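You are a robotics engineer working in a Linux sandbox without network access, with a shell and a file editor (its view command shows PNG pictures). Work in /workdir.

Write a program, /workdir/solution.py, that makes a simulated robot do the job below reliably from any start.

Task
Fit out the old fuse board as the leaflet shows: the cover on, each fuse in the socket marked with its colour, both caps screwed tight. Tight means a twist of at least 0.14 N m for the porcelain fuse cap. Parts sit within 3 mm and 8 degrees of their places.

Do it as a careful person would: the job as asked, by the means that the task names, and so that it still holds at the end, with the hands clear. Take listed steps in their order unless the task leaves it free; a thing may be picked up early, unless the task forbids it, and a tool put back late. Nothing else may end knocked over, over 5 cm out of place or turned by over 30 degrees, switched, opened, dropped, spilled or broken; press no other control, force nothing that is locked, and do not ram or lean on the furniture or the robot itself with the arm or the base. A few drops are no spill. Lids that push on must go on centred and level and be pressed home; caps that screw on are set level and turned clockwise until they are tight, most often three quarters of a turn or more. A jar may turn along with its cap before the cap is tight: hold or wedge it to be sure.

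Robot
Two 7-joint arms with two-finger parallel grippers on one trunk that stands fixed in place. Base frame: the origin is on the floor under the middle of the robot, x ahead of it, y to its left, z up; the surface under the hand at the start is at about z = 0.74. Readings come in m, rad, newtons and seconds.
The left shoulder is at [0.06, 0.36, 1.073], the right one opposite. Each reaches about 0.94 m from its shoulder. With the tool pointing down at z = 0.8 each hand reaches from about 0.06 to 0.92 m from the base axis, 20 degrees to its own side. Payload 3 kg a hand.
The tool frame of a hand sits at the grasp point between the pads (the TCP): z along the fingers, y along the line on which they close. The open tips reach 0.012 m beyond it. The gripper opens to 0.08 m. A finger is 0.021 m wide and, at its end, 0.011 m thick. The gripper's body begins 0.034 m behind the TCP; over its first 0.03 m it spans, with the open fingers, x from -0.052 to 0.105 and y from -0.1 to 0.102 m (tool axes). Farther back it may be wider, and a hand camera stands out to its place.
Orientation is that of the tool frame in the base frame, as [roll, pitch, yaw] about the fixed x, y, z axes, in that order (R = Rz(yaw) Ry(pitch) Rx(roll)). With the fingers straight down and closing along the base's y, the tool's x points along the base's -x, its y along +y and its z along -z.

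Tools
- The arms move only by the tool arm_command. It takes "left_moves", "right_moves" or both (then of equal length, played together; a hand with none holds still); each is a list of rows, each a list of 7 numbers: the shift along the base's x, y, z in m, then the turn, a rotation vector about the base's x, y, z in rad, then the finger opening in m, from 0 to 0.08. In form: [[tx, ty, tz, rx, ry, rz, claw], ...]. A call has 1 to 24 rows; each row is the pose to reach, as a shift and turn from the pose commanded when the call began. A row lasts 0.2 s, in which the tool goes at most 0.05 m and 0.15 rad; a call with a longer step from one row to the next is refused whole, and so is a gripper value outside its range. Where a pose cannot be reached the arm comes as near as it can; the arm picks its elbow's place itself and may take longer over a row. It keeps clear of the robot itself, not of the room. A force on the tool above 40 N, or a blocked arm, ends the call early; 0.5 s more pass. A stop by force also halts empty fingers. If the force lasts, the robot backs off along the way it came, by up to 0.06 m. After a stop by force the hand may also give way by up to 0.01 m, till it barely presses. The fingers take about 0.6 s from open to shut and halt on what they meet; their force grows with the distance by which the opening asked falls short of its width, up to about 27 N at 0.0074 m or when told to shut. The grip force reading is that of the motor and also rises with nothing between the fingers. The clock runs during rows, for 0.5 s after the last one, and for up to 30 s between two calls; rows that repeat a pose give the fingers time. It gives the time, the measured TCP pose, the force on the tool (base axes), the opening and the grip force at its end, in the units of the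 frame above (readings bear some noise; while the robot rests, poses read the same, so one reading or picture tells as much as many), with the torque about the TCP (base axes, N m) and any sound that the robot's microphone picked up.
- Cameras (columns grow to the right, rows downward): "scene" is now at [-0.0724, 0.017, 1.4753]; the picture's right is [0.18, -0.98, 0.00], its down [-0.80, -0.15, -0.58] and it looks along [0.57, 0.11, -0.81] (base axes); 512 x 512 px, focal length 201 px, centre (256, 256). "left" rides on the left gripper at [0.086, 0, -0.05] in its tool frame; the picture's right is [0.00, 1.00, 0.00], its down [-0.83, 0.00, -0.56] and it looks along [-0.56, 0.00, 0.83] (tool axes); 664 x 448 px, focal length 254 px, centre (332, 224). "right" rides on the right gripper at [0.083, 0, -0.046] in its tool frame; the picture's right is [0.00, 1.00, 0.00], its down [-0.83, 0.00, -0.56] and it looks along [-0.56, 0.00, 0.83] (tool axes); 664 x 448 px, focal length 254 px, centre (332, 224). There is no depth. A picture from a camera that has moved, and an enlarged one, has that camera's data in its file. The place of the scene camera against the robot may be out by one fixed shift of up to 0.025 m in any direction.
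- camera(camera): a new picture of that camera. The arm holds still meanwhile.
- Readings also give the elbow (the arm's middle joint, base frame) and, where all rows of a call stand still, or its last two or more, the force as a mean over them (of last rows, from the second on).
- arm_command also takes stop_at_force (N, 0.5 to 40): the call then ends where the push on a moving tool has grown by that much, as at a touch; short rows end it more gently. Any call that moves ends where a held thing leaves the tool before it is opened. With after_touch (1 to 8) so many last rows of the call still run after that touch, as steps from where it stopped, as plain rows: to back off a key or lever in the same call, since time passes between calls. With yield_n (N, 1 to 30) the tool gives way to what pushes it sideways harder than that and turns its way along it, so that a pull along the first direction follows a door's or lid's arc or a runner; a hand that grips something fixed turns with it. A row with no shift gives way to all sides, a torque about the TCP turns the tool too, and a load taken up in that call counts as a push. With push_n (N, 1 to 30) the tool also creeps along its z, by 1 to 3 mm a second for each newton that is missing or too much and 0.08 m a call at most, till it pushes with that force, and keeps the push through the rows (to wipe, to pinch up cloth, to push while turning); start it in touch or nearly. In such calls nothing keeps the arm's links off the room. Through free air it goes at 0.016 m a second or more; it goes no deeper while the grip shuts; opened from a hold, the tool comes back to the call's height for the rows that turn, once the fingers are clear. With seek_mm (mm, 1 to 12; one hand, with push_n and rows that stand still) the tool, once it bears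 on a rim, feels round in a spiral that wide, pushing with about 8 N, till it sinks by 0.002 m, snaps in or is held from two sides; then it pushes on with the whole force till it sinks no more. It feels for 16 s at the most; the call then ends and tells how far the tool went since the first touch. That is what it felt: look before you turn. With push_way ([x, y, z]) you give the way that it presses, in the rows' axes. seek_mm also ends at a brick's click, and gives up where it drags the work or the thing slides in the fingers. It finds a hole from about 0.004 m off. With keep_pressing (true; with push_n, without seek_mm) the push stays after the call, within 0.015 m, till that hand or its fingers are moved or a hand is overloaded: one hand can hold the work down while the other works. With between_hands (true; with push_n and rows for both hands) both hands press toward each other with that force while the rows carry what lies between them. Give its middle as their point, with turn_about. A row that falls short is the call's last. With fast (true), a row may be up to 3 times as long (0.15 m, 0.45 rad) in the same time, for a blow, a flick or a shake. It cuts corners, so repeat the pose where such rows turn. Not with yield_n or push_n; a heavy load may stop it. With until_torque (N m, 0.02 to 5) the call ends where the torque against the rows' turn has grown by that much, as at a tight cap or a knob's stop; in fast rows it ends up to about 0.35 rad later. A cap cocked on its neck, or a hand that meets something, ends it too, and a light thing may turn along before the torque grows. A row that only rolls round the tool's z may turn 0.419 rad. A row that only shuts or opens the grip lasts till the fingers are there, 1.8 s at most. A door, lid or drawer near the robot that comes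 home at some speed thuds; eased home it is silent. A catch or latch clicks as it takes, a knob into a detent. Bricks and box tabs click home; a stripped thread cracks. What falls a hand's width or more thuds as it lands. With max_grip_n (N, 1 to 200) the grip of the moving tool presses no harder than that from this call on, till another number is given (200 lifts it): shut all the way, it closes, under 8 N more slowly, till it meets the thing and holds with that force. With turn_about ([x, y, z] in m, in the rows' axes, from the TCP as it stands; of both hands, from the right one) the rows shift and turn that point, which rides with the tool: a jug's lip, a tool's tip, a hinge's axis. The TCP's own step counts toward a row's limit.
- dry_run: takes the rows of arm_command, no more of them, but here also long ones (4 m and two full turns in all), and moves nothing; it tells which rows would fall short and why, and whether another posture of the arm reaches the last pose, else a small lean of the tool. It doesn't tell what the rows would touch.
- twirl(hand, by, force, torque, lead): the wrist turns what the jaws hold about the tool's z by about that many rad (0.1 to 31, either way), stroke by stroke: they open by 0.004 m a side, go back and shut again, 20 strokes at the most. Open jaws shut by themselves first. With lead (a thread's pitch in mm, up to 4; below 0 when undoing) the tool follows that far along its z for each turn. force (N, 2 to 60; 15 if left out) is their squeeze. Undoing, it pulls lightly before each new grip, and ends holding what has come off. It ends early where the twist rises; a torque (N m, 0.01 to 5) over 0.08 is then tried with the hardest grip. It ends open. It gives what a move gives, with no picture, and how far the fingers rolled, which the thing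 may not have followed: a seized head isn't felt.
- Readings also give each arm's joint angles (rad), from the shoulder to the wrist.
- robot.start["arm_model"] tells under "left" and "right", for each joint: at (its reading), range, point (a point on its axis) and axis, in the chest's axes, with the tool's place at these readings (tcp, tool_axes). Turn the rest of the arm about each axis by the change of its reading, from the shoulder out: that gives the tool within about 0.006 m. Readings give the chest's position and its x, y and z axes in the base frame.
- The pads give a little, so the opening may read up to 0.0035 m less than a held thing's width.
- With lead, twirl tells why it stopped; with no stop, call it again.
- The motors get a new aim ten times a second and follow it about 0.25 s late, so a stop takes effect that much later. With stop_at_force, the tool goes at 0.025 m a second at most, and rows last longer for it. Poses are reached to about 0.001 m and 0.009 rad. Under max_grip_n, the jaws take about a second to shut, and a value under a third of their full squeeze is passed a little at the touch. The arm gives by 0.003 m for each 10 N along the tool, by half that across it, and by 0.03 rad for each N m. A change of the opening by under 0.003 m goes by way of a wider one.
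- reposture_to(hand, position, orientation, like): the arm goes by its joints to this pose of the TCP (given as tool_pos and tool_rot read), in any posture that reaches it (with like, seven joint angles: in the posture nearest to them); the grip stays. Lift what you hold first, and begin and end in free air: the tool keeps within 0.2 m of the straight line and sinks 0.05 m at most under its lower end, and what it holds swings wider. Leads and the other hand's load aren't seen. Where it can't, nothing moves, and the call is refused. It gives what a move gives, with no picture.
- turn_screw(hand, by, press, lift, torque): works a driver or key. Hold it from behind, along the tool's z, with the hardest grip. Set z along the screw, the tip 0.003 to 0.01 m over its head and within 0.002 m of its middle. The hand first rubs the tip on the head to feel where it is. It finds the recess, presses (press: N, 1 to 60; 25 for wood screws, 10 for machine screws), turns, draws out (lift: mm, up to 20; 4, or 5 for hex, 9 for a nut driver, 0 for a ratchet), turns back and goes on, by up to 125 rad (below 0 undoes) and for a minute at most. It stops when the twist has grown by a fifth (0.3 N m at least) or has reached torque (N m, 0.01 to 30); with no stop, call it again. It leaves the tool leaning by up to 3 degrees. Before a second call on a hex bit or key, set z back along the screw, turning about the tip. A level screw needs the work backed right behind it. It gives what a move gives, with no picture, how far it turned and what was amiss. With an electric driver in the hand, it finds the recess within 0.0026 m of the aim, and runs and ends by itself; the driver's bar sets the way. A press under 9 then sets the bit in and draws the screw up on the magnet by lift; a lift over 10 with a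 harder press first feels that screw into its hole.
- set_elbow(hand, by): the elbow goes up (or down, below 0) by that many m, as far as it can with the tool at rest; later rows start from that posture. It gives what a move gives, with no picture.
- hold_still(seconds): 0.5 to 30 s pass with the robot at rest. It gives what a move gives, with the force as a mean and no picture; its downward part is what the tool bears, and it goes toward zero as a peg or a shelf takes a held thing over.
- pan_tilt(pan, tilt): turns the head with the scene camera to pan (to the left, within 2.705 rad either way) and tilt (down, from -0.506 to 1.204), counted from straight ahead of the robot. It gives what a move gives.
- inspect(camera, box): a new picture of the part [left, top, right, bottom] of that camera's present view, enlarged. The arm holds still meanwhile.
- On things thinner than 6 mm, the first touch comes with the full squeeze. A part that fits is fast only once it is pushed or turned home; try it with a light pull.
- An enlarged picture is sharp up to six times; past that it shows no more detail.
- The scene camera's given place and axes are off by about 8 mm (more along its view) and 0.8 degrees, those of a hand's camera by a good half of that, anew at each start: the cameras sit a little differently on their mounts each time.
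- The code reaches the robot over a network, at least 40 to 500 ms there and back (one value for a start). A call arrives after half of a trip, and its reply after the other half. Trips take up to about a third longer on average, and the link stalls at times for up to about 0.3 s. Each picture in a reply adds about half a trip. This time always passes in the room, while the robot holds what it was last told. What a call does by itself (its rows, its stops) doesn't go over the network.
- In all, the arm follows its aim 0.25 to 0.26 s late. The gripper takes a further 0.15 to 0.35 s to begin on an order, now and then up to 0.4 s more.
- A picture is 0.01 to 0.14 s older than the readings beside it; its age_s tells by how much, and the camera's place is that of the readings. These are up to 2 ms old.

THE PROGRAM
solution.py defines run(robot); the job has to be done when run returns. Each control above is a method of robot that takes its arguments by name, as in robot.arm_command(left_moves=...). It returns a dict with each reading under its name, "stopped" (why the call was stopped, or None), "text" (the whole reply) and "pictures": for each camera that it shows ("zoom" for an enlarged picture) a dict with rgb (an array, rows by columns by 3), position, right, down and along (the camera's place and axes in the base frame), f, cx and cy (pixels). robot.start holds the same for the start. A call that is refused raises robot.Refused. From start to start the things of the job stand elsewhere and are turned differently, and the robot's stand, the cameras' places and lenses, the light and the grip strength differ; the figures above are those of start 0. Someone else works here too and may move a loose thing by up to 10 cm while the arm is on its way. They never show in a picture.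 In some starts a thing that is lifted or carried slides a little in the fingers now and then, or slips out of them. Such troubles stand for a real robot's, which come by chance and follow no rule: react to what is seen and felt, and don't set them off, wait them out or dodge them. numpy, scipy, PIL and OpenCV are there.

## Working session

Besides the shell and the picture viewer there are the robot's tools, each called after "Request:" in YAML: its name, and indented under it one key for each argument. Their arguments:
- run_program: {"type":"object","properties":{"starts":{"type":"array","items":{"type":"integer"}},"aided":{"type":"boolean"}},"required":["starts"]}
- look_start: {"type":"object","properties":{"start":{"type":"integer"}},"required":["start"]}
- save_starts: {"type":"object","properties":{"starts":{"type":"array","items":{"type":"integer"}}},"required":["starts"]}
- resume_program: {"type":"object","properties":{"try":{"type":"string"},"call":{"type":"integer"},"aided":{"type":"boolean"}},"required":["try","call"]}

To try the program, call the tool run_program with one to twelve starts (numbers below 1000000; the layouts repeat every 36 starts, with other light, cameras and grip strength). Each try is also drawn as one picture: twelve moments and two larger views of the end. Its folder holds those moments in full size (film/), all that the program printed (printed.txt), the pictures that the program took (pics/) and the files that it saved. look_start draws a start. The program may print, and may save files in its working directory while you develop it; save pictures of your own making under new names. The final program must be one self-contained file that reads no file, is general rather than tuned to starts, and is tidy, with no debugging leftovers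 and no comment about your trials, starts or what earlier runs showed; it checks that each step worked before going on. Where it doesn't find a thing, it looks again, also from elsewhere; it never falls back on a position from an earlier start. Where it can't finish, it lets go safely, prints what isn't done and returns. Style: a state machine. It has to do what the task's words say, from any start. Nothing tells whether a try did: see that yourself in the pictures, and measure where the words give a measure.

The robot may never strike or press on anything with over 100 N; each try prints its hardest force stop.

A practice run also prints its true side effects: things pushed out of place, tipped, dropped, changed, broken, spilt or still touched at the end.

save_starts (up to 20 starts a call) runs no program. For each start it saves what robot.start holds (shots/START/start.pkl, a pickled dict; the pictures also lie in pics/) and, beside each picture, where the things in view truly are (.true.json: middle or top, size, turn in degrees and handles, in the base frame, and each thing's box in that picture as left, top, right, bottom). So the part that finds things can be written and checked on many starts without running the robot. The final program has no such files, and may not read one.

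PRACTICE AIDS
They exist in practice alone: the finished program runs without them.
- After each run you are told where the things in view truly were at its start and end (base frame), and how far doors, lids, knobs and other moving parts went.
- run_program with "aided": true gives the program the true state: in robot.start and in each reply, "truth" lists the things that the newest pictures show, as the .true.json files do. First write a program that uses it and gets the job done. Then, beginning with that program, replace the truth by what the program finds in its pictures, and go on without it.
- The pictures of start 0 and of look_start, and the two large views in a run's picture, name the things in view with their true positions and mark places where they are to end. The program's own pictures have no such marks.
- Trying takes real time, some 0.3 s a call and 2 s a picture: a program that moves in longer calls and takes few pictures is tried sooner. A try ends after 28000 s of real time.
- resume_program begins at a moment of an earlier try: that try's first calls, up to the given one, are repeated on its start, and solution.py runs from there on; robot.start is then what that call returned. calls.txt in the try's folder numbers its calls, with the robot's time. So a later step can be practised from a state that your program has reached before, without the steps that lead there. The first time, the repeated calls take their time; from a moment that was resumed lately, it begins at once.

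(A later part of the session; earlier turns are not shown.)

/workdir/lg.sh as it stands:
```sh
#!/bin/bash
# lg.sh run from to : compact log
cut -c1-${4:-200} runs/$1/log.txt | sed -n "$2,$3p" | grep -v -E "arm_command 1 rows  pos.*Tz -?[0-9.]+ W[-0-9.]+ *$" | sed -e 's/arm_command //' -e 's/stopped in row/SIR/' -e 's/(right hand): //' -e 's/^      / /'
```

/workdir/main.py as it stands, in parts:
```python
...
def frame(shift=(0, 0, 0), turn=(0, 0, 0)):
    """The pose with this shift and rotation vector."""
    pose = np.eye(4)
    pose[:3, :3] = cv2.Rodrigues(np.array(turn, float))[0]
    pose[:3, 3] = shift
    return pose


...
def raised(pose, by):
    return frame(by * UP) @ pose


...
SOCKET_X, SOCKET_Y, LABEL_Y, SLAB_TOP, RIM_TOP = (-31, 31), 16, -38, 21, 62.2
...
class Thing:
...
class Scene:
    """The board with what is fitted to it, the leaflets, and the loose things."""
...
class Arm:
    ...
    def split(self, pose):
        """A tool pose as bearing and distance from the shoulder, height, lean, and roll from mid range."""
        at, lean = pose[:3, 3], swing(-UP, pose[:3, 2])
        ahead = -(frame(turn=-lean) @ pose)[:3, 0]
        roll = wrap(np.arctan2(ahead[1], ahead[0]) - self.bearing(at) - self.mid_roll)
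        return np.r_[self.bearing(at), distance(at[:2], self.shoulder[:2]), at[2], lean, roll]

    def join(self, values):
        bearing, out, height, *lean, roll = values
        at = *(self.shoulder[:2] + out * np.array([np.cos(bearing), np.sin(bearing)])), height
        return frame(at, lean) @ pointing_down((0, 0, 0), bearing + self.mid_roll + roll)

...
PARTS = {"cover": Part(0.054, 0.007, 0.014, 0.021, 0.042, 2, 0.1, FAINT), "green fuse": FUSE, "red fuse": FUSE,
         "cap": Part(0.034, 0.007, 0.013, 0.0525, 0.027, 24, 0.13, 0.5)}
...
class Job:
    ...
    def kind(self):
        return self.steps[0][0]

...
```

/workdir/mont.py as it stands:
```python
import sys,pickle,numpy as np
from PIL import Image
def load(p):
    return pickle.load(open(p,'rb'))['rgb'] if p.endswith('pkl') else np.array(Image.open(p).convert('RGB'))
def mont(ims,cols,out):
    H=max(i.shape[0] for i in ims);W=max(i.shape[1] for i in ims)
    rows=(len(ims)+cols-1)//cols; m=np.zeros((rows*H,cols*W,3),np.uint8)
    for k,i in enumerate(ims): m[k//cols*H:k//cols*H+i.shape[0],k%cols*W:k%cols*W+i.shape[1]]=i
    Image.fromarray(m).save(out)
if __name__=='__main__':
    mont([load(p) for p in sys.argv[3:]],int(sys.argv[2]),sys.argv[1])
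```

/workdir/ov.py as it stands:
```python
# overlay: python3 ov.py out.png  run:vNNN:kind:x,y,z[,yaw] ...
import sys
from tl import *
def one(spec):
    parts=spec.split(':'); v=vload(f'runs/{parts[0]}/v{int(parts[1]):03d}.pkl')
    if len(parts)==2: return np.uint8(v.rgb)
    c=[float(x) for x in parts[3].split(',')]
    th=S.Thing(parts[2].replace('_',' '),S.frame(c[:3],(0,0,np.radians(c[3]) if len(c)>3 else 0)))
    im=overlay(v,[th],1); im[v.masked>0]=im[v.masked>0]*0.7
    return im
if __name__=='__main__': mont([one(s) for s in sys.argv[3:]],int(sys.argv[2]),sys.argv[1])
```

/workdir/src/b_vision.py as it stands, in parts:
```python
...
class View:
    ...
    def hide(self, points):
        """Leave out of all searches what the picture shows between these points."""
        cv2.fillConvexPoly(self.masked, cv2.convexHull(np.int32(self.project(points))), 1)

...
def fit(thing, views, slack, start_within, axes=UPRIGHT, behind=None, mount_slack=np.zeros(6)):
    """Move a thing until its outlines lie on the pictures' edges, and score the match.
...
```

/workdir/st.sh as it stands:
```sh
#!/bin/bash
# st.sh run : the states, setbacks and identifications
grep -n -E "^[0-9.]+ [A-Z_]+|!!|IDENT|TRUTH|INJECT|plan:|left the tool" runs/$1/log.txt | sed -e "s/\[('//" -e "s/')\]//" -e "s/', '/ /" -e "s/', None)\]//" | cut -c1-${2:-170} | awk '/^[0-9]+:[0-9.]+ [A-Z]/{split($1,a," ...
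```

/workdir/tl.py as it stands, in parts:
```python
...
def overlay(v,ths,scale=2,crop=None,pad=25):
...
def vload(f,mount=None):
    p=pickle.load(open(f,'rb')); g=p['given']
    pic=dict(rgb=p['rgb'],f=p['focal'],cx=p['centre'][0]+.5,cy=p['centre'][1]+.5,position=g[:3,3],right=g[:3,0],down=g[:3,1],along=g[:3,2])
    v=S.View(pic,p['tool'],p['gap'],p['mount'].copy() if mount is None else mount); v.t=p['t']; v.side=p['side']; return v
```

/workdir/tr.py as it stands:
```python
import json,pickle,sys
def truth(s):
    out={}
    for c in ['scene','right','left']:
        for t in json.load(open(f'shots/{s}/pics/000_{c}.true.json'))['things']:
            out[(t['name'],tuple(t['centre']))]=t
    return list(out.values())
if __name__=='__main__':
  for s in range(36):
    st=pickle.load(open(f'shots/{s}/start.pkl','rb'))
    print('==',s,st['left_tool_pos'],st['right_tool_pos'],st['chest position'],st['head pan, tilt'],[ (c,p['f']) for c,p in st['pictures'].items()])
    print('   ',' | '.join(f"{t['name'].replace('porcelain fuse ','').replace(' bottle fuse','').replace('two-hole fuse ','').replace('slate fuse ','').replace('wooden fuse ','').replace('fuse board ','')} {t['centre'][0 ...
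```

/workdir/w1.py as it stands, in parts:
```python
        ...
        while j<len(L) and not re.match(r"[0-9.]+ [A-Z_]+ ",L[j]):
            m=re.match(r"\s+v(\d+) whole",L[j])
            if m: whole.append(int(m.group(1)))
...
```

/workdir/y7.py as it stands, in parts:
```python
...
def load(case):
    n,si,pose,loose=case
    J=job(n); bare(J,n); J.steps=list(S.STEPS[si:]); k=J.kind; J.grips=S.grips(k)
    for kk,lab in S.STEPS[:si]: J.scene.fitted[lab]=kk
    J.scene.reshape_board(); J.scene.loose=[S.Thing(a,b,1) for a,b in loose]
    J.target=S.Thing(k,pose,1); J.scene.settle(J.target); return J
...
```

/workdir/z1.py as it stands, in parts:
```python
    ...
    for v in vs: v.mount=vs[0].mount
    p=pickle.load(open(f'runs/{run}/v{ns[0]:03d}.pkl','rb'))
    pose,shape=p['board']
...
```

View /workdir/o.png

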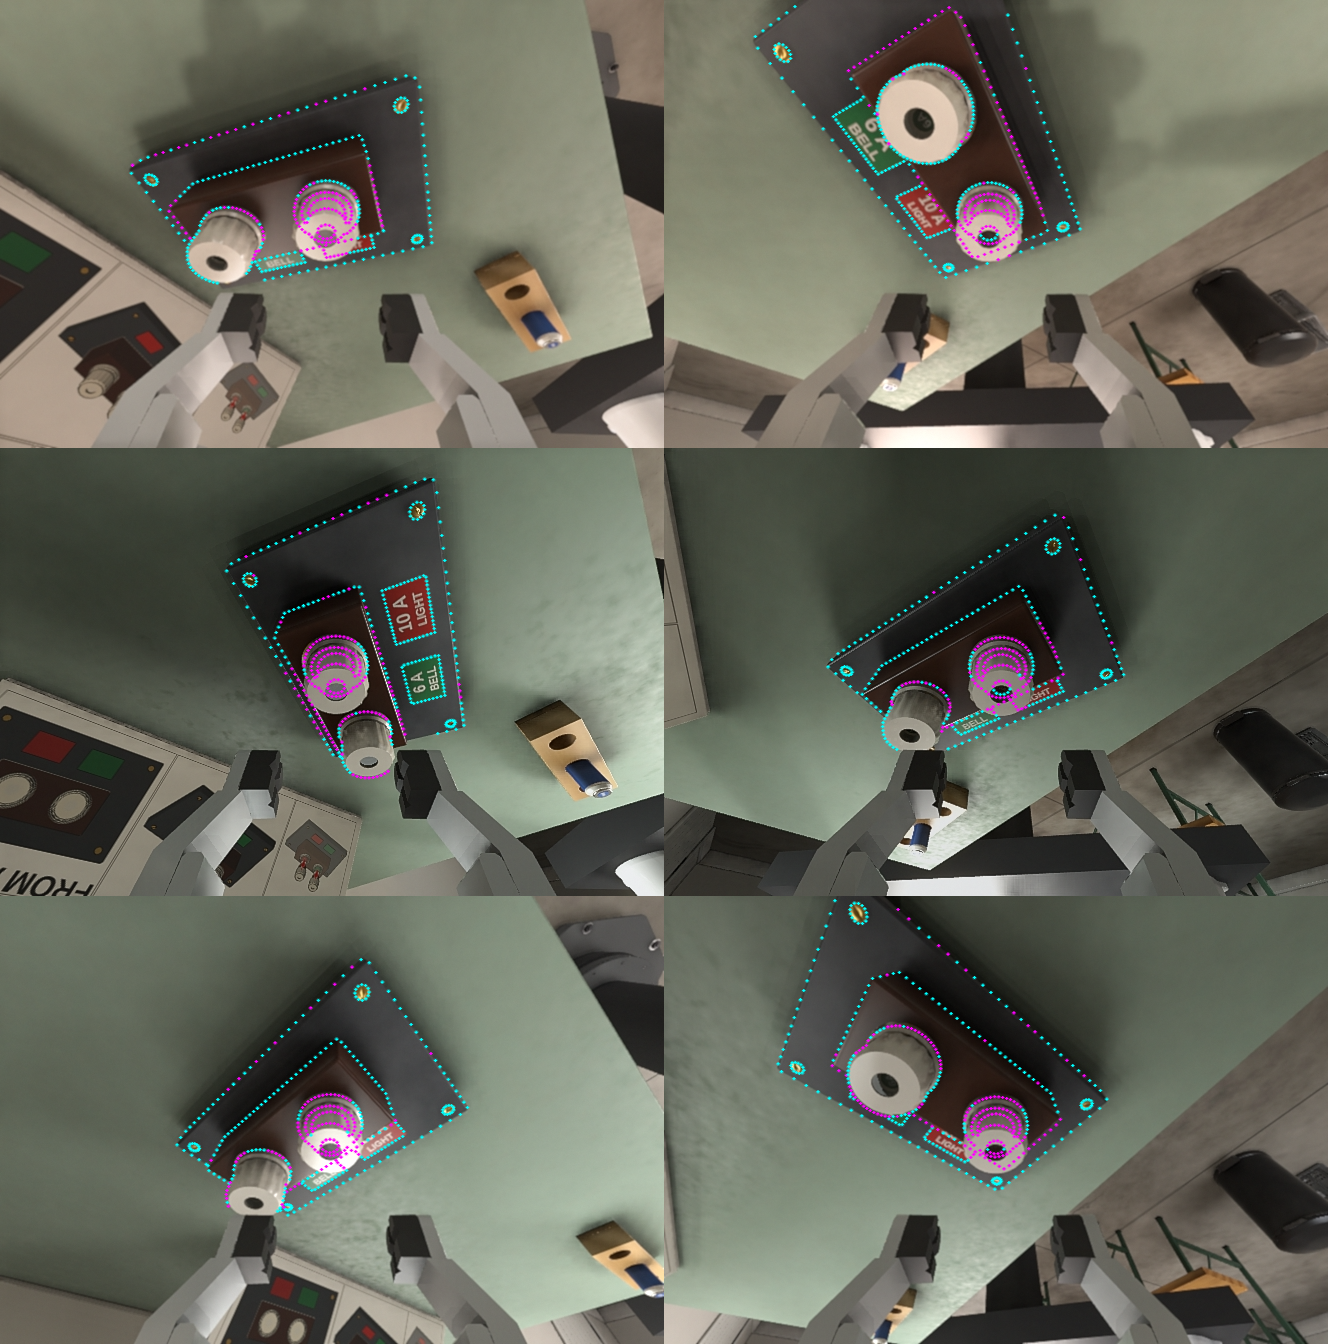

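```bash
cd /workdir; export OMP_NUM_THREADS=1 OPENBLAS_NUM_THREADS=1; cat y4.py | head -60; cat > z2.py <<'EOF'
import sys
from tl import *
run,n=sys.argv[1].split(':'); n=int(n)
d=pickle.load(open(f'runs/{run}/id{n:03d}.pkl','rb'))
vs=[vload(f'runs/{run}/v{n+k:03d}.pkl') for k in range(3)]
p=pickle.load(open(f'runs/{run}/v{n:03d}.pkl','rb'))
pose,shape=p['board']; board=S.Thing('board',pose,shape=shape); sc=S.Scene(board)
x=float(sys.argv[2])
seat=pose@S.frame((x*1e-3,0.016,S.PARTS['cap'].seat))
print(seat[:3,3])
ims=[]
for proud in np.arange(5)*0.004:
    t=S.fit(S.Thing('cap',S.raised(seat,proud)),vs,S.IN_PLACE,0.004,behind=board)
    print(proud,round(t.score,2),round(t.support),t.middle*1000)
    if proud==0: ims+=[cv2.resize(overlay(v,[t],3,crop=True,pad=14),(420,420),interpolation=cv2.INTER_AREA) for v in vs]
    for w in (0.01,0.004):
        S.fit(t,vs,S.LEANING,w,behind=board); print('    ',round(t.score,2),round(t.support),t.middle*1000,t.pose[:3,2])
mont(ims,3,'o.png')
EOF
python3 z2.py 045_start204:55 31; python3 z2.py 045_start204:55 -31 | head -4
```

```text
# rescore saved identifications: python3 y4.py half
import sys,glob
from tl import *
half=int(sys.argv[1]); out=[]
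fs=sorted(glob.glob('runs/*/id*.pkl'))
for f in fs[half::2]:
    d=pickle.load(open(f,'rb')); n=int(f[-7:-4]); run=f[:-10]
    try: tr=pickle.load(open(f'{run}/tr{n:03d}.pkl','rb'))
    except Exception: continue
    if 'found' not in d or d['score']==0: continue
    V=[vload(f'{run}/v{n+k:03d}.pkl') for k in range(3)]
    p=pickle.load(open(f'{run}/v{n:03d}.pkl','rb')); B=S.Thing('board',p['board'][0],shape=p['board'][1])
    row=[f[5:],d['kind']]
    for sh in (0,1,2):
        S.SHADE=sh
        th=S.fit(S.Thing(d['kind'],d['found']),V,S.LEANING,0.004,behind=B)
        err=min([S.distance(np.array(t['centre']),th.middle) for t in tr],default=1)
        row.append((th.score,th.support,err))
    out.append(row)
pickle.dump(out,open(f'y4_{half}.pkl','wb'))
[ 0.67 -0.04  0.79]
0.0 0.74 86 [672.9  -40.72 808.57]
     0.71 76 [672.96 -40.62 808.56] [-0.01 -0.02  1.  ]
     0.72 81 [672.95 -40.63 808.56] [-0.   -0.02  1.  ]
0.004 0.74 87 [672.9  -40.72 808.58]
     0.72 81 [672.96 -40.62 808.56] [-0.01 -0.02  1.  ]
     0.71 77 [672.97 -40.62 808.56] [-0.01 -0.02  1.  ]
0.008 0.74 87 [672.92 -40.71 808.57]
     0.69 68 [672.96 -40.63 808.56] [-0.   -0.02  1.  ]
     0.72 81 [672.95 -40.67 808.56] [-0.01 -0.01  1.  ]
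0.012 0.73 84 [672.91 -40.71 808.58]
     0.69 68 [672.95 -40.63 808.56] [-0.   -0.02  1.  ]
     0.72 81 [672.95 -40.66 808.56] [-0.01 -0.01  1.  ]
0.016 0.08 -235 [672.73 -41.81 826.54]
     0.71 75 [673.04 -40.49 808.54] [-0.01 -0.04  1.  ]
     0.72 80 [672.97 -40.65 808.55] [-0.01 -0.01  1.  ]
[ 0.73 -0.02  0.79]
0.0 0.61 32 [730.64 -18.   808.24]
     0.62 32 [730.71 -17.87 808.2 ] [ 0.02 -0.03  1.  ]
     0.63 37 [730.57 -17.94 808.25] [ 0.04 -0.02  1.  ]
```

```bash
cd /workdir; export OMP_NUM_THREADS=1 OPENBLAS_NUM_THREADS=1; cat > z3.py <<'EOF'
import sys,re,glob,copy
from tl import *
def states(run):
    cur=None; out=[]
    for l in open(f'{run}/log.txt'):
        m=re.match(r'^[0-9.]+ ([A-Z_]+)',l)
        if m: cur=[m.group(1),[]]; out.append(cur)
        m=re.match(r'\s+v(\d+) whole',l)
        if m: cur[1].append(int(m.group(1)))
    return out
def without(v,pts):
    v=copy.copy(v); v.masked=v.masked.copy(); v.hide(pts); return v
for run in sorted(glob.glob(sys.argv[1])):
    row=[]
    for name,ns in states(run):
        if name not in('APPROACH','CARRY','CHECK') or not ns: continue
        vs=[vload(f'{run}/v{n:03d}.pkl') for n in ns]
        p=pickle.load(open(f'{run}/v{ns[0]:03d}.pkl','rb')); pose,shape=p['board']; kind,label=p['step'][0]
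        if name=='CARRY': vs[0].hide(S.Thing(kind,p['tool']@p['in_hand']).points)
        if name=='APPROACH': continue
        b=S.fit(S.Thing('board',pose,shape=shape),vs,S.FLAT,0.008)
        s=f'{name[:2]}{kind[0:2]}{ns[0]}:{b.score:.2f}'
        if name=='CHECK':
            labs=[m for m,_ in shape if m in('green','red')][:2]
            x=S.SOCKET_X[labs.index(label)] if label else 0
            seat=pose@S.frame((x*1e-3,0.016,S.PARTS[kind].seat))
            pts=S.Thing(kind,seat).points; pts=np.vstack([pts,pts+0.01*S.UP])
            c=S.fit(S.Thing('board',pose,shape=shape),[without(v,pts) for v in vs],S.FLAT,0.008)
            s+=f'>{c.score:.2f}({np.linalg.norm(c.at-b.at)*1000:.1f})'
        row.append(s)
    print(run[5:],' '.join(row),flush=True)
EOF
python3 z3.py 'runs/045_start2*'
```

```text
045_start204 CAco18:0.00 CAco20:0.00 CHco22:0.69>0.91(0.1) CAgr26:0.83 CHgr28:0.78>0.81(0.0) CAre32:0.84 CHre34:0.78>0.81(0.0) CAca38:0.79 CHca40:0.65>0.79(0.0) CHca42:0.64>0.80(0.0) CAca46:0.94 CHca48:0.62>0.78(0.0) CHca50:0.60>0.77(0.0)
045_start205 CAco10:0.98 CHco12:0.74>0.95(0.1) CAgr16:0.92 CHgr18:0.87>0.91(0.0) CAre22:0.89 CHre24:0.79>0.84(0.0) CHre26:0.80>0.85(0.0) CAca30:0.87 CHca32:0.71>0.85(0.0) CHca34:0.67>0.81(0.0) CAca61:0.92 CHca63:0.70>0.89(0.0) CHca65:0.67>0.86(0.0)
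045_start206 CAco10:0.94 CHco12:0.71>0.95(0.1) CAgr16:0.90 CHgr18:0.88>0.93(0.0) CAre22:0.86 CHre24:0.83>0.88(0.0) CAca28:0.90 CHca30:0.74>0.91(0.0) CHca32:0.74>0.91(0.0) CAca49:0.89 CHca51:0.71>0.87(0.0) CHca53:0.70>0.88(0.0)
045_start207 CAco10:0.88 CHco12:0.72>0.95(0.1) CAgr16:0.87 CHgr18:0.77>0.80(0.0) CAre22:0.81 CHre24:0.71>0.76(0.0) CAca28:0.87 CHca30:0.66>0.79(0.0) CHca32:0.67>0.81(0.0) CAca36:0.79 CHca38:0.59>0.74(0.1) CHca46:0.61>0.76(0.0) CHca48:0.59>0.75(0.0)
045_start208 CAco10:0.95 CHco12:0.75>0.96(0.0) CAgr16:0.83 CHgr18:0.80>0.84(0.0) CAre22:0.79 CHre24:0.80>0.84(0.0) CHre32:0.80>0.84(0.0) CHre34:0.78>0.83(0.0) CAca38:0.81 CHca40:0.72>0.87(0.0) CHca42:0.72>0.87(0.0) CAca46:0.82 CHca48:0.74>0.91(0.0) CHca50:0.72>0.90(0.0)
045_start209 CAco10:0.94 CHco12:0.72>0.94(0.1) CAgr16:0.97 CHgr18:0.82>0.87(0.0) CAre22:0.85 CHre24:0.76>0.80(0.0) CHre26:0.78>0.82(0.0) CAca30:0.86 CHca32:0.65>0.79(0.0) CHca34:0.66>0.81(0.0) CAca38:0.83 CHca40:0.68>0.84(0.0) CHca42:0.66>0.85(0.0)
045_start210 CAco10:0.90 CHco12:0.74>0.98(0.1) CAgr16:0.90 CHgr18:0.88>0.93(0.0) CAre22:0.85 CHre24:0.83>0.88(0.0) CAca28:0.90 CHca30:0.75>0.91(0.0) CHca32:0.73>0.90(0.0) CAca36:0.86 CHca38:0.70>0.87(0.0) CHca40:0.69>0.90(0.0)
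045_start211 CAco10:0.99 CHco12:0.66>0.88(0.1) CAgr16:0.79 CHgr18:0.78>0.83(0.0) CHgr20:0.79>0.83(0.0) CHgr22:0.80>0.85(0.0) CAre26:0.81 CHre28:0.77>0.82(0.0) CAca39:0.83 CHca41:0.61>0.77(0.0) CHca43:0.62>0.76(0.0) CAca47:0.73 CHca49:0.59>0.76(0.0) CHca57:0.59>0.75(0.0) CHca65:0.57>0.73(0.0) CHca73:0.61>0.76(0.0) CHca75:0.59>0.74(0.0)
045_start212 CAco10:1.00 CHco12:0.75>0.99(0.0) CAgr16:0.91 CHgr18:0.84>0.89(0.0) CAre22:0.91 CHre24:0.82>0.88(0.0) CHre26:0.81>0.86(0.0) CAca30:0.89 CHca32:0.70>0.84(0.0) CHca34:0.68>0.83(0.0) CAca38:0.90 CHca40:0.70>0.87(0.0) CHca42:0.68>0.88(0.0)
045_start213 CAco10:0.99 CHco12:0.70>0.97(0.1) CAgr16:0.83 CHgr18:0.85>0.89(0.1) CAre22:0.86 CHre24:0.75>0.79(0.0) CAca28:0.72 CHca30:0.70>0.88(0.0) CHca32:0.68>0.85(0.0) CAca36:0.92 CHca38:0.65>0.80(0.0) CHca40:0.65>0.84(0.0)
045_start214 CAco10:1.00 CHco12:0.75>0.99(0.0) CAgr16:0.89 CHgr18:0.87>0.91(0.0) CAre22:0.89 CHre24:0.86>0.90(0.0) CAca28:0.90 CHca30:0.74>0.88(0.0) CHca32:0.73>0.88(0.0) CAca37:0.97 CHca39:0.78>0.94(0.0) CHca41:0.76>0.94(0.0)
045_start215 CAco17:0.97 CHco19:0.66>0.87(0.1) CAgr23:0.85 CHgr25:0.82>0.87(0.0) CAre29:0.89 CHre31:0.81>0.88(0.0) CAca35:0.85 CHca37:0.70>0.88(0.0) CHca39:0.71>0.89(0.0) CAca43:0.96 CHca45:0.72>0.90(0.0) CHca47:0.69>0.87(0.0)
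```

```bash
cd /workdir; export OMP_NUM_THREADS=1 OPENBLAS_NUM_THREADS=1; for s in 205 206 208 209 212 215; do echo == $s; ./st.sh 045_start$s 150 | grep -v plan: | tr '\n' ' ' | sed 's/[0-9]*:CHOOSE [0-9]*:PREPARE//g' | fold -w 220; echo; done; ./lg.sh 045_start204 84 112
```

```text
== 205
1:FIND_BOARD 4:SURVEY   29:APPROACH 35:GRASP 44:CARRY 54:INSERT 65:CHECK 75:NEXT_STEP   80:APPROACH 87:GRASP 96:CARRY 106:INSERT 114:CHECK 124:NEXT_STEP   129:APPROACH 135:GRASP 144:CARRY 154:INSERT 162:CHECK 172:SEAT 18
0:CHECK 191:NEXT_STEP   196:APPROACH 202:GRASP 211:CARRY 221:INSERT 229:CHECK 239:TIGHTEN 287:CHECK 298:NEXT_STEP   303:APPROACH     !! Setback('the cap is not where it was seen') 308:RECOVER 312:SEARCH     IDENTIFY v40 
at [ 0.736 -0.003  0.762] -> score 0.89 support 194 middle [ 0.737 -0.003  0.756] z-axis [0.018 0.008 1.   ] tilt 1 336:PREPARE  339:APPROACH 345:GRASP     !! Setback('the cap is not between the fingers') 351:RECOVER 355
:SEARCH     IDENTIFY v48 at [ 0.736 -0.003  0.762] -> score 0.87 support 184 middle [ 0.737 -0.003  0.756] z-axis [0.022 0.014 1.   ] tilt 2 377:PREPARE  382:SURVEY 403:PREPARE  406:APPROACH 412:GRASP 421:CARRY 431:INSER
T 439:CHECK 449:TIGHTEN 505:CHECK 516:NEXT_STEP 517:FINISH   
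== 206
1:FIND_BOARD 4:SURVEY   28:APPROACH 34:GRASP 43:CARRY 53:INSERT 64:CHECK 74:NEXT_STEP   79:APPROACH 85:GRASP 94:CARRY 104:INSERT 112:CHECK 122:NEXT_STEP   127:APPROACH 133:GRASP 142:CARRY 152:INSERT 160:CHECK 170:NEXT_ST
EP   175:APPROACH 181:GRASP 190:CARRY 200:INSERT 208:CHECK 218:TIGHTEN 272:CHECK 283:NEXT_STEP   288:APPROACH     !! Setback('the cap is not where it was seen') 293:RECOVER 297:SEARCH     IDENTIFY v38 at [ 0.964 -0.486  
0.752] -> score 0.29 support -83 middle [ 0.964 -0.486  0.746] z-axis [-0.451  0.497  0.741] tilt 42    IDENTIFY v41 at [ 0.895 -0.618  0.752] -> score 0.07 support -207 middle [ 0.888 -0.634  0.755] z-axis [-0.752  0.63
6 -0.17 ] tilt 100    IDENTIFY v44 at [ 0.652 -0.216  0.762] -> score 0.94 support 209 middle [ 0.653 -0.215  0.756] z-axis [ 0.014 -0.001  1.   ] tilt 1 348:PREPARE  351:APPROACH 359:GRASP 368:CARRY 378:INSERT 386:CHECK
 396:TIGHTEN 444:CHECK 455:NEXT_STEP 456:FINISH   
== 208
1:FIND_BOARD 3:SURVEY   27:APPROACH 33:GRASP 42:CARRY 52:INSERT 63:CHECK 73:NEXT_STEP   78:APPROACH 84:GRASP 93:CARRY 103:INSERT 111:CHECK 121:NEXT_STEP   126:APPROACH 132:GRASP 141:CARRY 151:INSERT 159:CHECK 169:SEAT   
  !! Setback('the fingers did not get down') 173:RECOVER 177:SEARCH     IDENTIFY v29 at [ 0.751 -0.084  0.802] -> score 0.93 support 151 middle [ 0.754 -0.086  0.8  ] z-axis [-0.025 -0.206  0.978] tilt 12 201:CHECK 212:S
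EAT 220:CHECK 231:NEXT_STEP   235:APPROACH 241:GRASP 250:CARRY 260:INSERT 268:CHECK 278:TIGHTEN 330:CHECK 341:NEXT_STEP   346:APPROACH 352:GRASP 361:CARRY 371:INSERT 379:CHECK 389:TIGHTEN 435:CHECK 446:NEXT_STEP 447:FINI
SH   
== 209
1:FIND_BOARD 3:SURVEY   27:APPROACH 33:GRASP 42:CARRY 52:INSERT 63:CHECK 73:NEXT_STEP   78:APPROACH 84:GRASP 93:CARRY 103:INSERT 111:CHECK 121:NEXT_STEP   126:APPROACH 132:GRASP 141:CARRY 151:INSERT 159:CHECK 169:SEAT 17
7:CHECK 188:NEXT_STEP   193:APPROACH 199:GRASP 208:CARRY 218:INSERT 226:CHECK 236:TIGHTEN 284:CHECK 295:NEXT_STEP   300:APPROACH 306:GRASP 315:CARRY 325:INSERT 333:CHECK 343:TIGHTEN 391:CHECK 402:NEXT_STEP 403:FINISH   
== 212
1:FIND_BOARD 5:SURVEY   29:APPROACH 35:GRASP 44:CARRY 54:INSERT 65:CHECK 75:NEXT_STEP   80:APPROACH 86:GRASP 95:CARRY 105:INSERT 113:CHECK 123:NEXT_STEP   128:APPROACH 134:GRASP 143:CARRY 153:INSERT 161:CHECK 171:SEAT 17
9:CHECK 190:NEXT_STEP   195:APPROACH 201:GRASP 210:CARRY 220:INSERT 228:CHECK 238:TIGHTEN 282:CHECK 293:NEXT_STEP   297:APPROACH 303:GRASP 312:CARRY 322:INSERT 330:CHECK 340:TIGHTEN 384:CHECK 395:NEXT_STEP 396:FINISH   
== 215
1:FIND_BOARD 4:SURVEY   28:APPROACH     !! Setback('the cover is not where it was seen') 33:RECOVER 37:SEARCH     IDENTIFY v12 at [ 0.76  -0.297  0.752] -> score 0.78 support 354 middle [ 0.755 -0.304  0.758] z-axis [ 0.
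009 -0.005  1.   ] tilt 1 61:PREPARE  63:APPROACH 69:GRASP 78:CARRY 88:INSERT 99:CHECK 109:NEXT_STEP   114:APPROACH 122:GRASP 131:CARRY 141:INSERT 149:CHECK 159:NEXT_STEP   164:APPROACH 170:GRASP 179:CARRY 189:INSERT 197
:CHECK 207:NEXT_STEP   212:APPROACH 218:GRASP 227:CARRY 237:INSERT 245:CHECK 255:TIGHTEN 303:CHECK 314:NEXT_STEP   319:APPROACH 325:GRASP 334:CARRY 345:INSERT 353:CHECK 363:TIGHTEN 411:CHECK 422:NEXT_STEP 423:FINISH   
   loose: [('cap', [0.781, -0.219], 0.97), ('cap', [0.509, 0.168], 0.92), ('red fuse', [0.465, -0.002], 0.89), ('stand', [0.449, 0.091], 0.8), ('green fuse', [0.571, 0.143], 0.68), ('cap', [0.447, 0.1
91.8 GRASP [('cover', None)]
 96.8 2 rows {'stop_at_force': 4} pos [0.61, -0.1848, 0.759] gap 0.0678 F [0.4, -0.7, -0.9] Tz 0.00 W0.1  
    v017 zoom
 fit[refit] cover score 0.55 at [0.5923, -0.1669, 0.7388] moved [0.5 0.3 2. ] tilt 1.0
 97.9 2 rows {'stop_at_force': 4} pos [0.6103, -0.1848, 0.7579] gap 0.0678 F [0.7, -0.7, 0.7] Tz 0.02 W0.1  
 100.7 1 rows {'stop_at_force': 8} pos [0.6104, -0.1844, 0.768] gap 0.0535 F [-0.4, -0.2, -0.4] Tz -0.02 W0.1  
 101.6 2 rows  pos [0.6094, -0.1841, 0.818] gap 0.0535 F [-0.4, 1.1, -0.1] Tz 0.01 W0.1  
101.6 CARRY [('cover', None)]
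 105.2 11 rows  pos [0.7274, -0.0214, 0.8534] gap 0.0535 F [-0.7, 0.7, 0.2] Tz 0.00 W-0.1  
    v018 whole
  !! Setback('the board is not seen where it was')
105.2 RECOVER [('cover', None)]
 107.0 5 rows  pos [0.7261, -0.0216, 1.0472] gap 0.0535 F [1.0, -0.3, -0.4] Tz 0.00 W-0.1  
 109.0 7 rows  pos [0.4706, -0.1384, 1.0501] gap 0.0535 F [1.2, 0.0, -0.1] Tz -0.01 W-0.2  
    v019 whole
   loose: [('cap', [0.781, -0.219], 0.97), ('cap', [0.509, 0.168], 0.92), ('red fuse', [0.465, -0.002], 0.89), ('stand', [0.449, 0.091], 0.8), ('green fuse', [0.571, 0.143], 0.68), ('cap', [0.447, 0.1
109.0 CARRY [('cover', None)]
 111.9 8 rows  pos [0.7263, -0.0236, 0.8523] gap 0.0535 F [0.4, 0.0, -0.7] Tz -0.01 W-0.1  
    v020 whole
    v021 zoom
 fit[measure_hold] cover score 0.48 at [0.705, -0.0317, 0.8298] moved [ 2.  1. -3.] tilt 4.1
 fit[measure_hold] cover score 0.64 at [0.7044, -0.0318, 0.8302] moved [1.5 0.9 2.4] tilt 4.8
 fit[measure_hold] cover score 0.29 at [0.7015, -0.0325, 0.8248] moved [-1.5  0.2  2.1] tilt 0.6
 fit[measure_hold] cover score 0.15 at [0.7025, -0.0327, 0.8171] moved [-0.4 -0.  -0.6] tilt 0.3
 fit[measure_hold] cover score 0.11 at [0.7018, -0.033, 0.8123] moved [-1.1 -0.4 -0.4] tilt 1.3
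 fit[measure_hold] cover score 0.13 at [0.7036, -0.0319, 0.8079] moved [0.7 0.8 0.2] tilt 1.5
```

```bash
cd /workdir; export OMP_NUM_THREADS=1 OPENBLAS_NUM_THREADS=1; ./lg.sh 045_start205 336 356; echo; ./lg.sh 045_start208 150 178; ./lg.sh 045_start206 284 300 600;  python3 ov.py o.png 2 045_start204:18 045_start204:21 045_start205:43 045_start205:44 045_start208:24 045_start208:25
```

```text
334.0 PREPARE [('cap', 'red')]
   plan: cost 0.61 right pick [ 0.485  0.766  0.76   0.027 -0.179  0.    -1.092] gripcost 0.30 spot None
   cpu 9.3
334.0 APPROACH [('cap', 'red')]
 351.7 8 rows  pos [0.7274, -0.0065, 0.8207] gap 0.0477 F [-0.6, 0.2, 0.5] Tz 0.00 W-0.0  
    v043 whole
 fit[refit] cap score 0.70 at [0.7363, -0.0035, 0.74] moved [-0.5 -0.6  0.5] tilt 1.1
 fit[refit] cap score 0.68 at [0.7365, -0.0034, 0.7402] moved [-0.2 -0.   0.2] tilt 0.0
   loose: [('stand', [0.531, 0.095], 0.83), ('cap', [0.532, 0.04], 0.52), ('cap', [0.534, -0.639], 0.43), ('cap', [0.536, 0.127], 0.41), ('cap', [0.736, -0.004], 0.7)]
351.7 GRASP [('cap', 'red')]
 357.0 2 rows {'stop_at_force': 4} pos [0.736, -0.0032, 0.764] gap 0.0477 F [-0.2, 0.9, -0.6] Tz 0.04 W-0.0  
    v044 zoom
 fit[refit] cap score 0.44 at [0.741, -0.0029, 0.7371] moved [ 4.7  0.6 -2.8] tilt 1.1
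  !! Setback('the cap is not between the fingers')
357.0 RECOVER [('cap', 'red')]
 359.3 4 rows  pos [0.7259, -0.005, 0.8237] gap 0.0477 F [-0.9, 0.6, -0.4] Tz -0.05 W-0.0  
   loose: [('stand', [0.531, 0.095], 0.83), ('cap', [0.532, 0.04], 0.52), ('cap', [0.534, -0.639], 0.43), ('cap', [0.536, 0.127], 0.41), ('cap', [0.736, -0.004], 0.7)]
359.3 SEARCH [('cap', 'red')]
 361.1 6 rows  pos [0.7248, -0.0045, 1.0493] gap 0.0477 F [0.1, -0.4, 0.8] Tz 0.04 W-0.1  

 fit[measure_hold] red fuse score 0.11 at [0.7531, -0.0786, 0.8085] moved [-0.2  2.3  0.3] tilt 0.2
137.4 INSERT [('red fuse', 'red')]
 140.0 1 rows {'stop_at_force': 4} pos [0.7539, -0.0815, 0.8454] gap 0.0207 F [-0.3, 0.3, -0.9] Tz 0.01 W-0.0  
 141.7 5 rows {'stop_at_force': 4} pos [0.7541, -0.0825, 0.8399] gap 0.0207 F [1.1, -0.5, -0.9] Tz -0.02 W-0.0  
 143.5 6 rows {'stop_at_force': 4} pos [0.7558, -0.082, 0.8312] gap 0.0207 F [-0.5, -0.2, 0.1] Tz 0.04 W-0.0  
 145.3 6 rows {'stop_at_force': 4} pos [0.7556, -0.0809, 0.8259] gap 0.0207 F [0.3, -0.4, -1.6] Tz 0.02 W-0.0  
 147.2 6 rows {'stop_at_force': 4} pos [0.754, -0.0812, 0.8172] gap 0.0207 F [0.0, 0.0, -0.4] Tz 0.02 W-0.0  
 149.6 4 rows  pos [0.753, -0.0816, 0.8764] gap 0.0353 F [0.4, 0.2, 0.3] Tz 0.01 W-0.0  
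149.6 CHECK [('red fuse', 'red')]
    v024 whole
 154.0 10 rows  pos [0.7538, -0.0825, 0.8778] gap 0.0353 F [-0.5, -1.2, -0.2] Tz 0.01 W-0.2  
    v025 whole
 fit[<genexpr>] red fuse score 0.95 at [0.7527, -0.0793, 0.7734] moved [-1.3  3.4  4.4] tilt 13.2
 fit[<genexpr>] red fuse score 0.48 at [0.7565, -0.0798, 0.7714] moved [ 2.5  3.  -1.6] tilt 10.8
 fit[<genexpr>] red fuse score 0.21 at [0.7539, -0.0836, 0.7776] moved [-0.  -0.8  0.6] tilt 2.7
 fit[<genexpr>] red fuse score 0.23 at [0.7534, -0.0832, 0.7784] moved [-0.5 -0.4 -2.6] tilt 2.8
 fit[<genexpr>] red fuse score 0.19 at [0.7536, -0.0842, 0.7801] moved [-0.3 -1.4 -4.9] tilt 2.1
154.0 SEAT [('red fuse', 'red')]
 158.9 2 rows {'stop_at_force': 4} pos [0.7534, -0.0816, 0.8263] gap 0.0353 F [-0.5, 0.2, 0.5] Tz -0.07 W-0.2 SIR 2 the force on the tool changed by as much a
  !! Setback('the fingers did not get down')
158.9 RECOVER [('red fuse', 'red')]
 161.6 4 rows  pos [0.7543, -0.0811, 0.8846] gap 0.0400 F [0.1, 0.5, 0.5] Tz 0.00 W-0.2  
   loose: [('stand', [0.52, -0.053], 0.95), ('cap', [0.592, 0.082], 0.9), ('cap', [0.778, -0.295], 0.85), ('cap', [1.044, -0.567], 0.45)]
161.6 SEARCH [('red fuse', 'red')]
 163.0 4 rows  pos [0.7562, -0.0839, 1.0511] gap 0.0400 F [0.5, 0.5, -1.2] Tz 0.00 W-0.2  
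305.4 CHOOSE [('cap', 'red')]
305.4 PREPARE [('cap', 'red')]
   plan: cost 7.04 right pick [-0.11   0.88   0.77  -0.485 -0.841  0.     1.942] gripcost 4.30 spot [ 0.52 -0.15  0.74]
   cpu 8.1
305.4 APPROACH [('cap', 'red')]
 318.4 13 rows  pos [0.8924, -0.4317, 0.8021] gap 0.0477 F [0.3, 1.0, -0.7] Tz -0.04 W0.5  
    v034 whole
 fit[refit] cap score 0.00 at [0.939, -0.4591, 0.74] moved [0. 0. 0.] tilt 0.0
  !! Setback('the cap is not where it was seen')
318.4 RECOVER [('cap', 'red')]
 321.6 4 rows  pos [0.8486, -0.4063, 0.8369] gap 0.0477 F [-0.1, -0.5, -0.2] Tz -0.01 W0.7  
   loose: [('stand', [0.415, 0.053], 0.7), ('cap', [0.653, -0.216], 0.64), ('cover', [1.123, -0.582], 0.45), ('cap', [0.96, -0.487], 0.44)]
321.6 SEARCH [('cap', 'red')]
 323.2 5 rows  pos [0.8474, -0.4068, 1.0498] gap 0.0477 F [0.5, 0.5, -0.3] Tz -0.03 W0.7  
 324.3 2 rows  pos [0.8475, -0.4055, 1.1212] gap 0.0477 F [1.3, -0.4, -0.9] Tz -0.01 W0.7  
 326.1 reposture_to 0 rows  pos [0.8474, -0.4054, 1.1202] gap 0.0477 F [-0.4, -0.1, 0.9] Tz -0.03 W0.5 J[0.5, 0.5, -0.7, 1.7, -0.6, 0.2, -2.0]  
```

View /workdir/o.png

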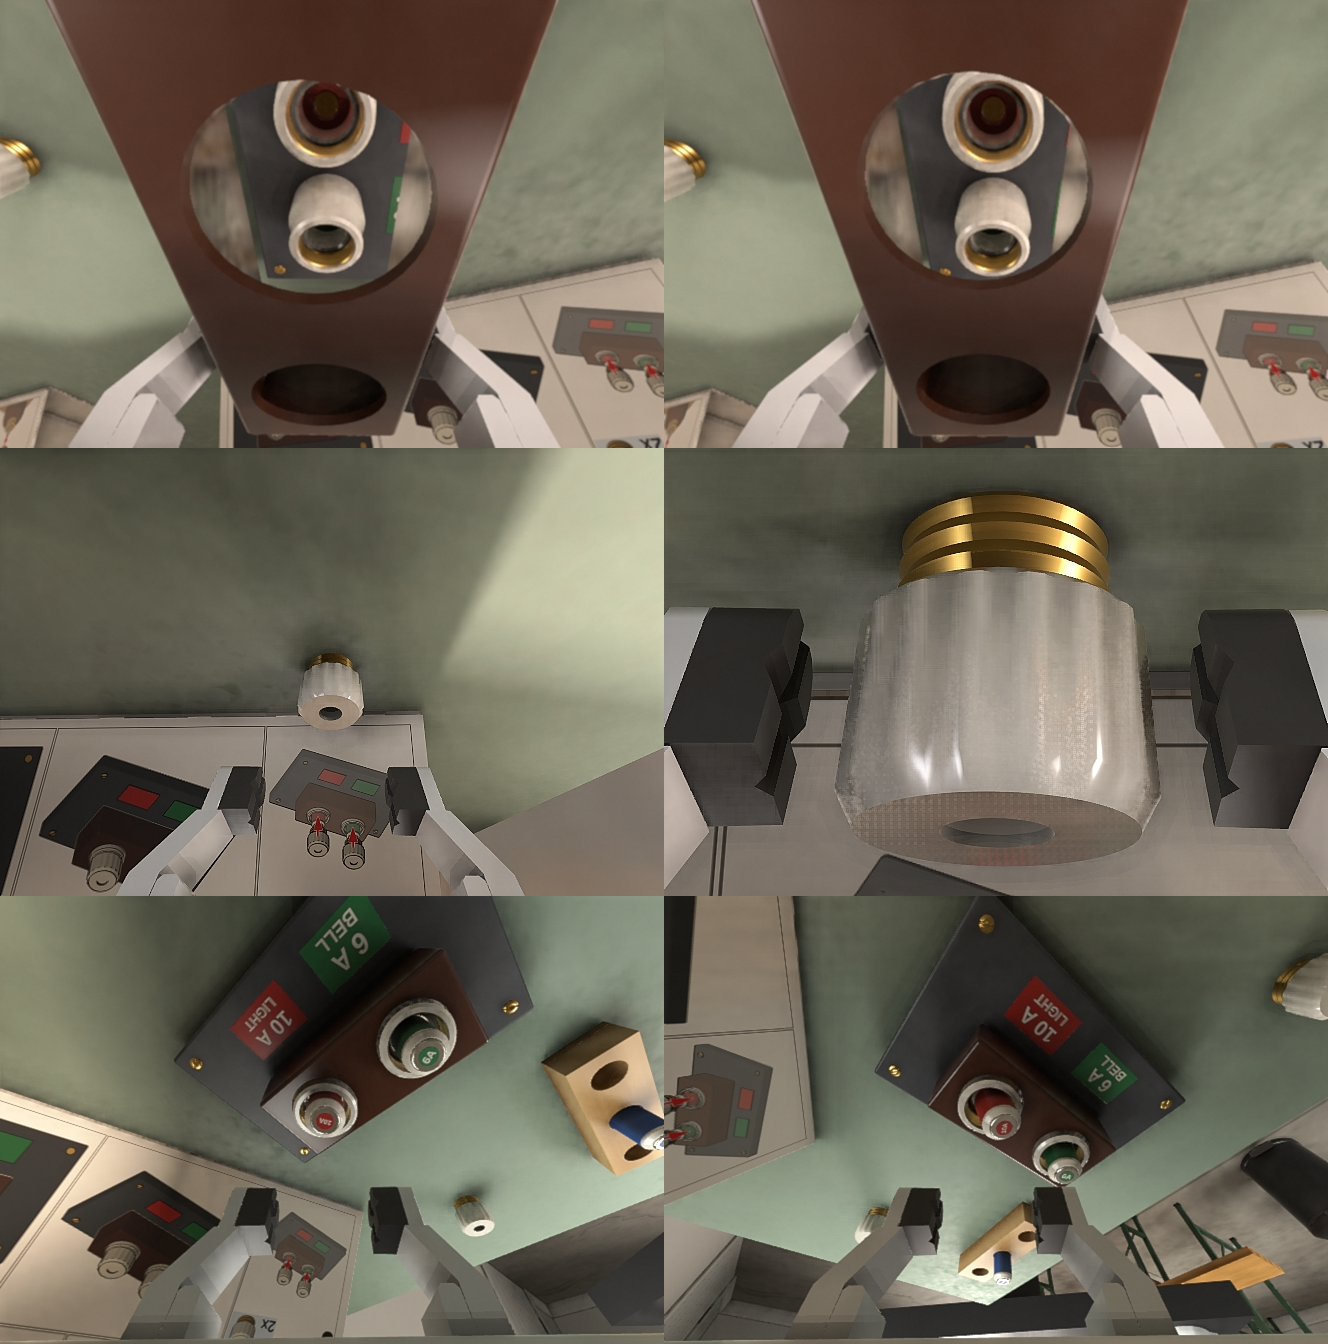

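```bash
cd /workdir; export OMP_NUM_THREADS=1 OPENBLAS_NUM_THREADS=1; cat > z4.py <<'EOF'
# grasp refits: how far from the truth, by variant
import sys,re,glob
from tl import *
rows=[]
for run in sorted(glob.glob('runs/04[5]_*')+glob.glob('runs/03[5-8]_*')):
    lines=open(f'{run}/log.txt').read().split('\n'); state=None
    for i,l in enumerate(lines):
        m=re.match(r'^[0-9.]+ ([A-Z_]+)',l)
        if m: state=m.group(1)
        m=re.match(r'\s+v(\d+) zoom',l)
        if m and state=='GRASP':
            f=re.match(r'\s+fit\[refit\] (.*) score ([0-9.]+) at \[(.*)\] moved \[(.*)\] tilt (.*)',lines[i+1])
            if not f or f.group(1)=='cover' or float(f.group(5))>3: continue
            at=np.array(eval(f.group(3)))-np.array([float(x) for x in f.group(4).split()])/1000
            n=int(m.group(1)); v=vload(f'{run}/v{n:03d}.pkl'); p=pickle.load(open(f'{run}/v{n:03d}.pkl','rb')); B=S.Thing('board',p['board'][0],shape=p['board'][1])
            out=[]
            for within,zs in ((0.004,0.002),(0.002,0.002),(0.003,0.002),(0.004,0.0005)):
                t=S.fit(S.Thing(f.group(1),S.frame(at)),[v],np.array([0.01,0.01,zs,0,0,0]),within,behind=B)
                out.append((t.score,np.linalg.norm(t.at-at)*1000))
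            rows.append(np.ravel(out))
            if max(o[1] for o in out)>2 or min(o[0] for o in out)<0.5: print(run[5:],n,f.group(1),np.ravel(out))
rows=np.array(rows); print(len(rows),rows.mean(0),rows.min(0),rows.max(0))
EOF
python3 z4.py
```

```text
036_start1 71 cap [0.48 1.   0.48 1.   0.48 1.   0.46 0.81]
036_start12 123 cap [0.39 1.68 0.37 1.68 0.39 1.68 0.47 0.46]
036_start14 62 cap [0.48 1.43 0.5  0.78 0.46 1.69 0.49 0.73]Traceback (most recent call last):
  File "/workdir/z4.py", line 6, in <module>
    lines=open(f'{run}/log.txt').read().split('\n'); state=None
          ~~~~^^^^^^^^^^^^^^^^^^
FileNotFoundError: [Errno 2] No such file or directory: 'runs/037_start26/log.txt'
```

```bash
cd /workdir; export OMP_NUM_THREADS=1 OPENBLAS_NUM_THREADS=1; sed -i "s/^    lines=open/    import os\n    if not os.path.exists(f'{run}\/log.txt'): continue\n    lines=open/" z4.py; python3 z4.py
```

```text
036_start1 71 cap [0.48 1.   0.48 1.   0.48 1.   0.46 0.81]
036_start12 123 cap [0.39 1.68 0.37 1.68 0.39 1.68 0.47 0.46]
036_start14 62 cap [0.48 1.43 0.5  0.78 0.46 1.69 0.49 0.73]
038_start201 35 cap [0.49 0.86 0.49 0.86 0.49 0.86 0.49 0.81]
038_start47 42 cap [0.42 1.08 0.42 1.08 0.42 1.08 0.46 1.25]
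045_start205 44 cap [0.41 3.42 0.38 0.69 0.39 3.76 0.39 0.68]
045_start205 60 cap [0.48 1.24 0.46 1.24 0.47 1.25 0.46 0.81]
045_start208 37 cap [0.4  0.4  0.4  0.4  0.4  0.4  0.4  0.39]
045_start213 27 cap [0.41 1.24 0.41 1.22 0.41 1.24 0.42 0.59]
045_start214 36 cap [0.65 2.63 0.61 2.73 0.61 2.73 0.4  0.81]
106 [0.72 0.75 0.72 0.72 0.72 0.75 0.72 0.65] [0.39 0.15 0.37 0.15 0.39 0.15 0.39 0.15] [0.99 3.42 0.99 2.73 0.99 3.76 0.99 1.67]
```

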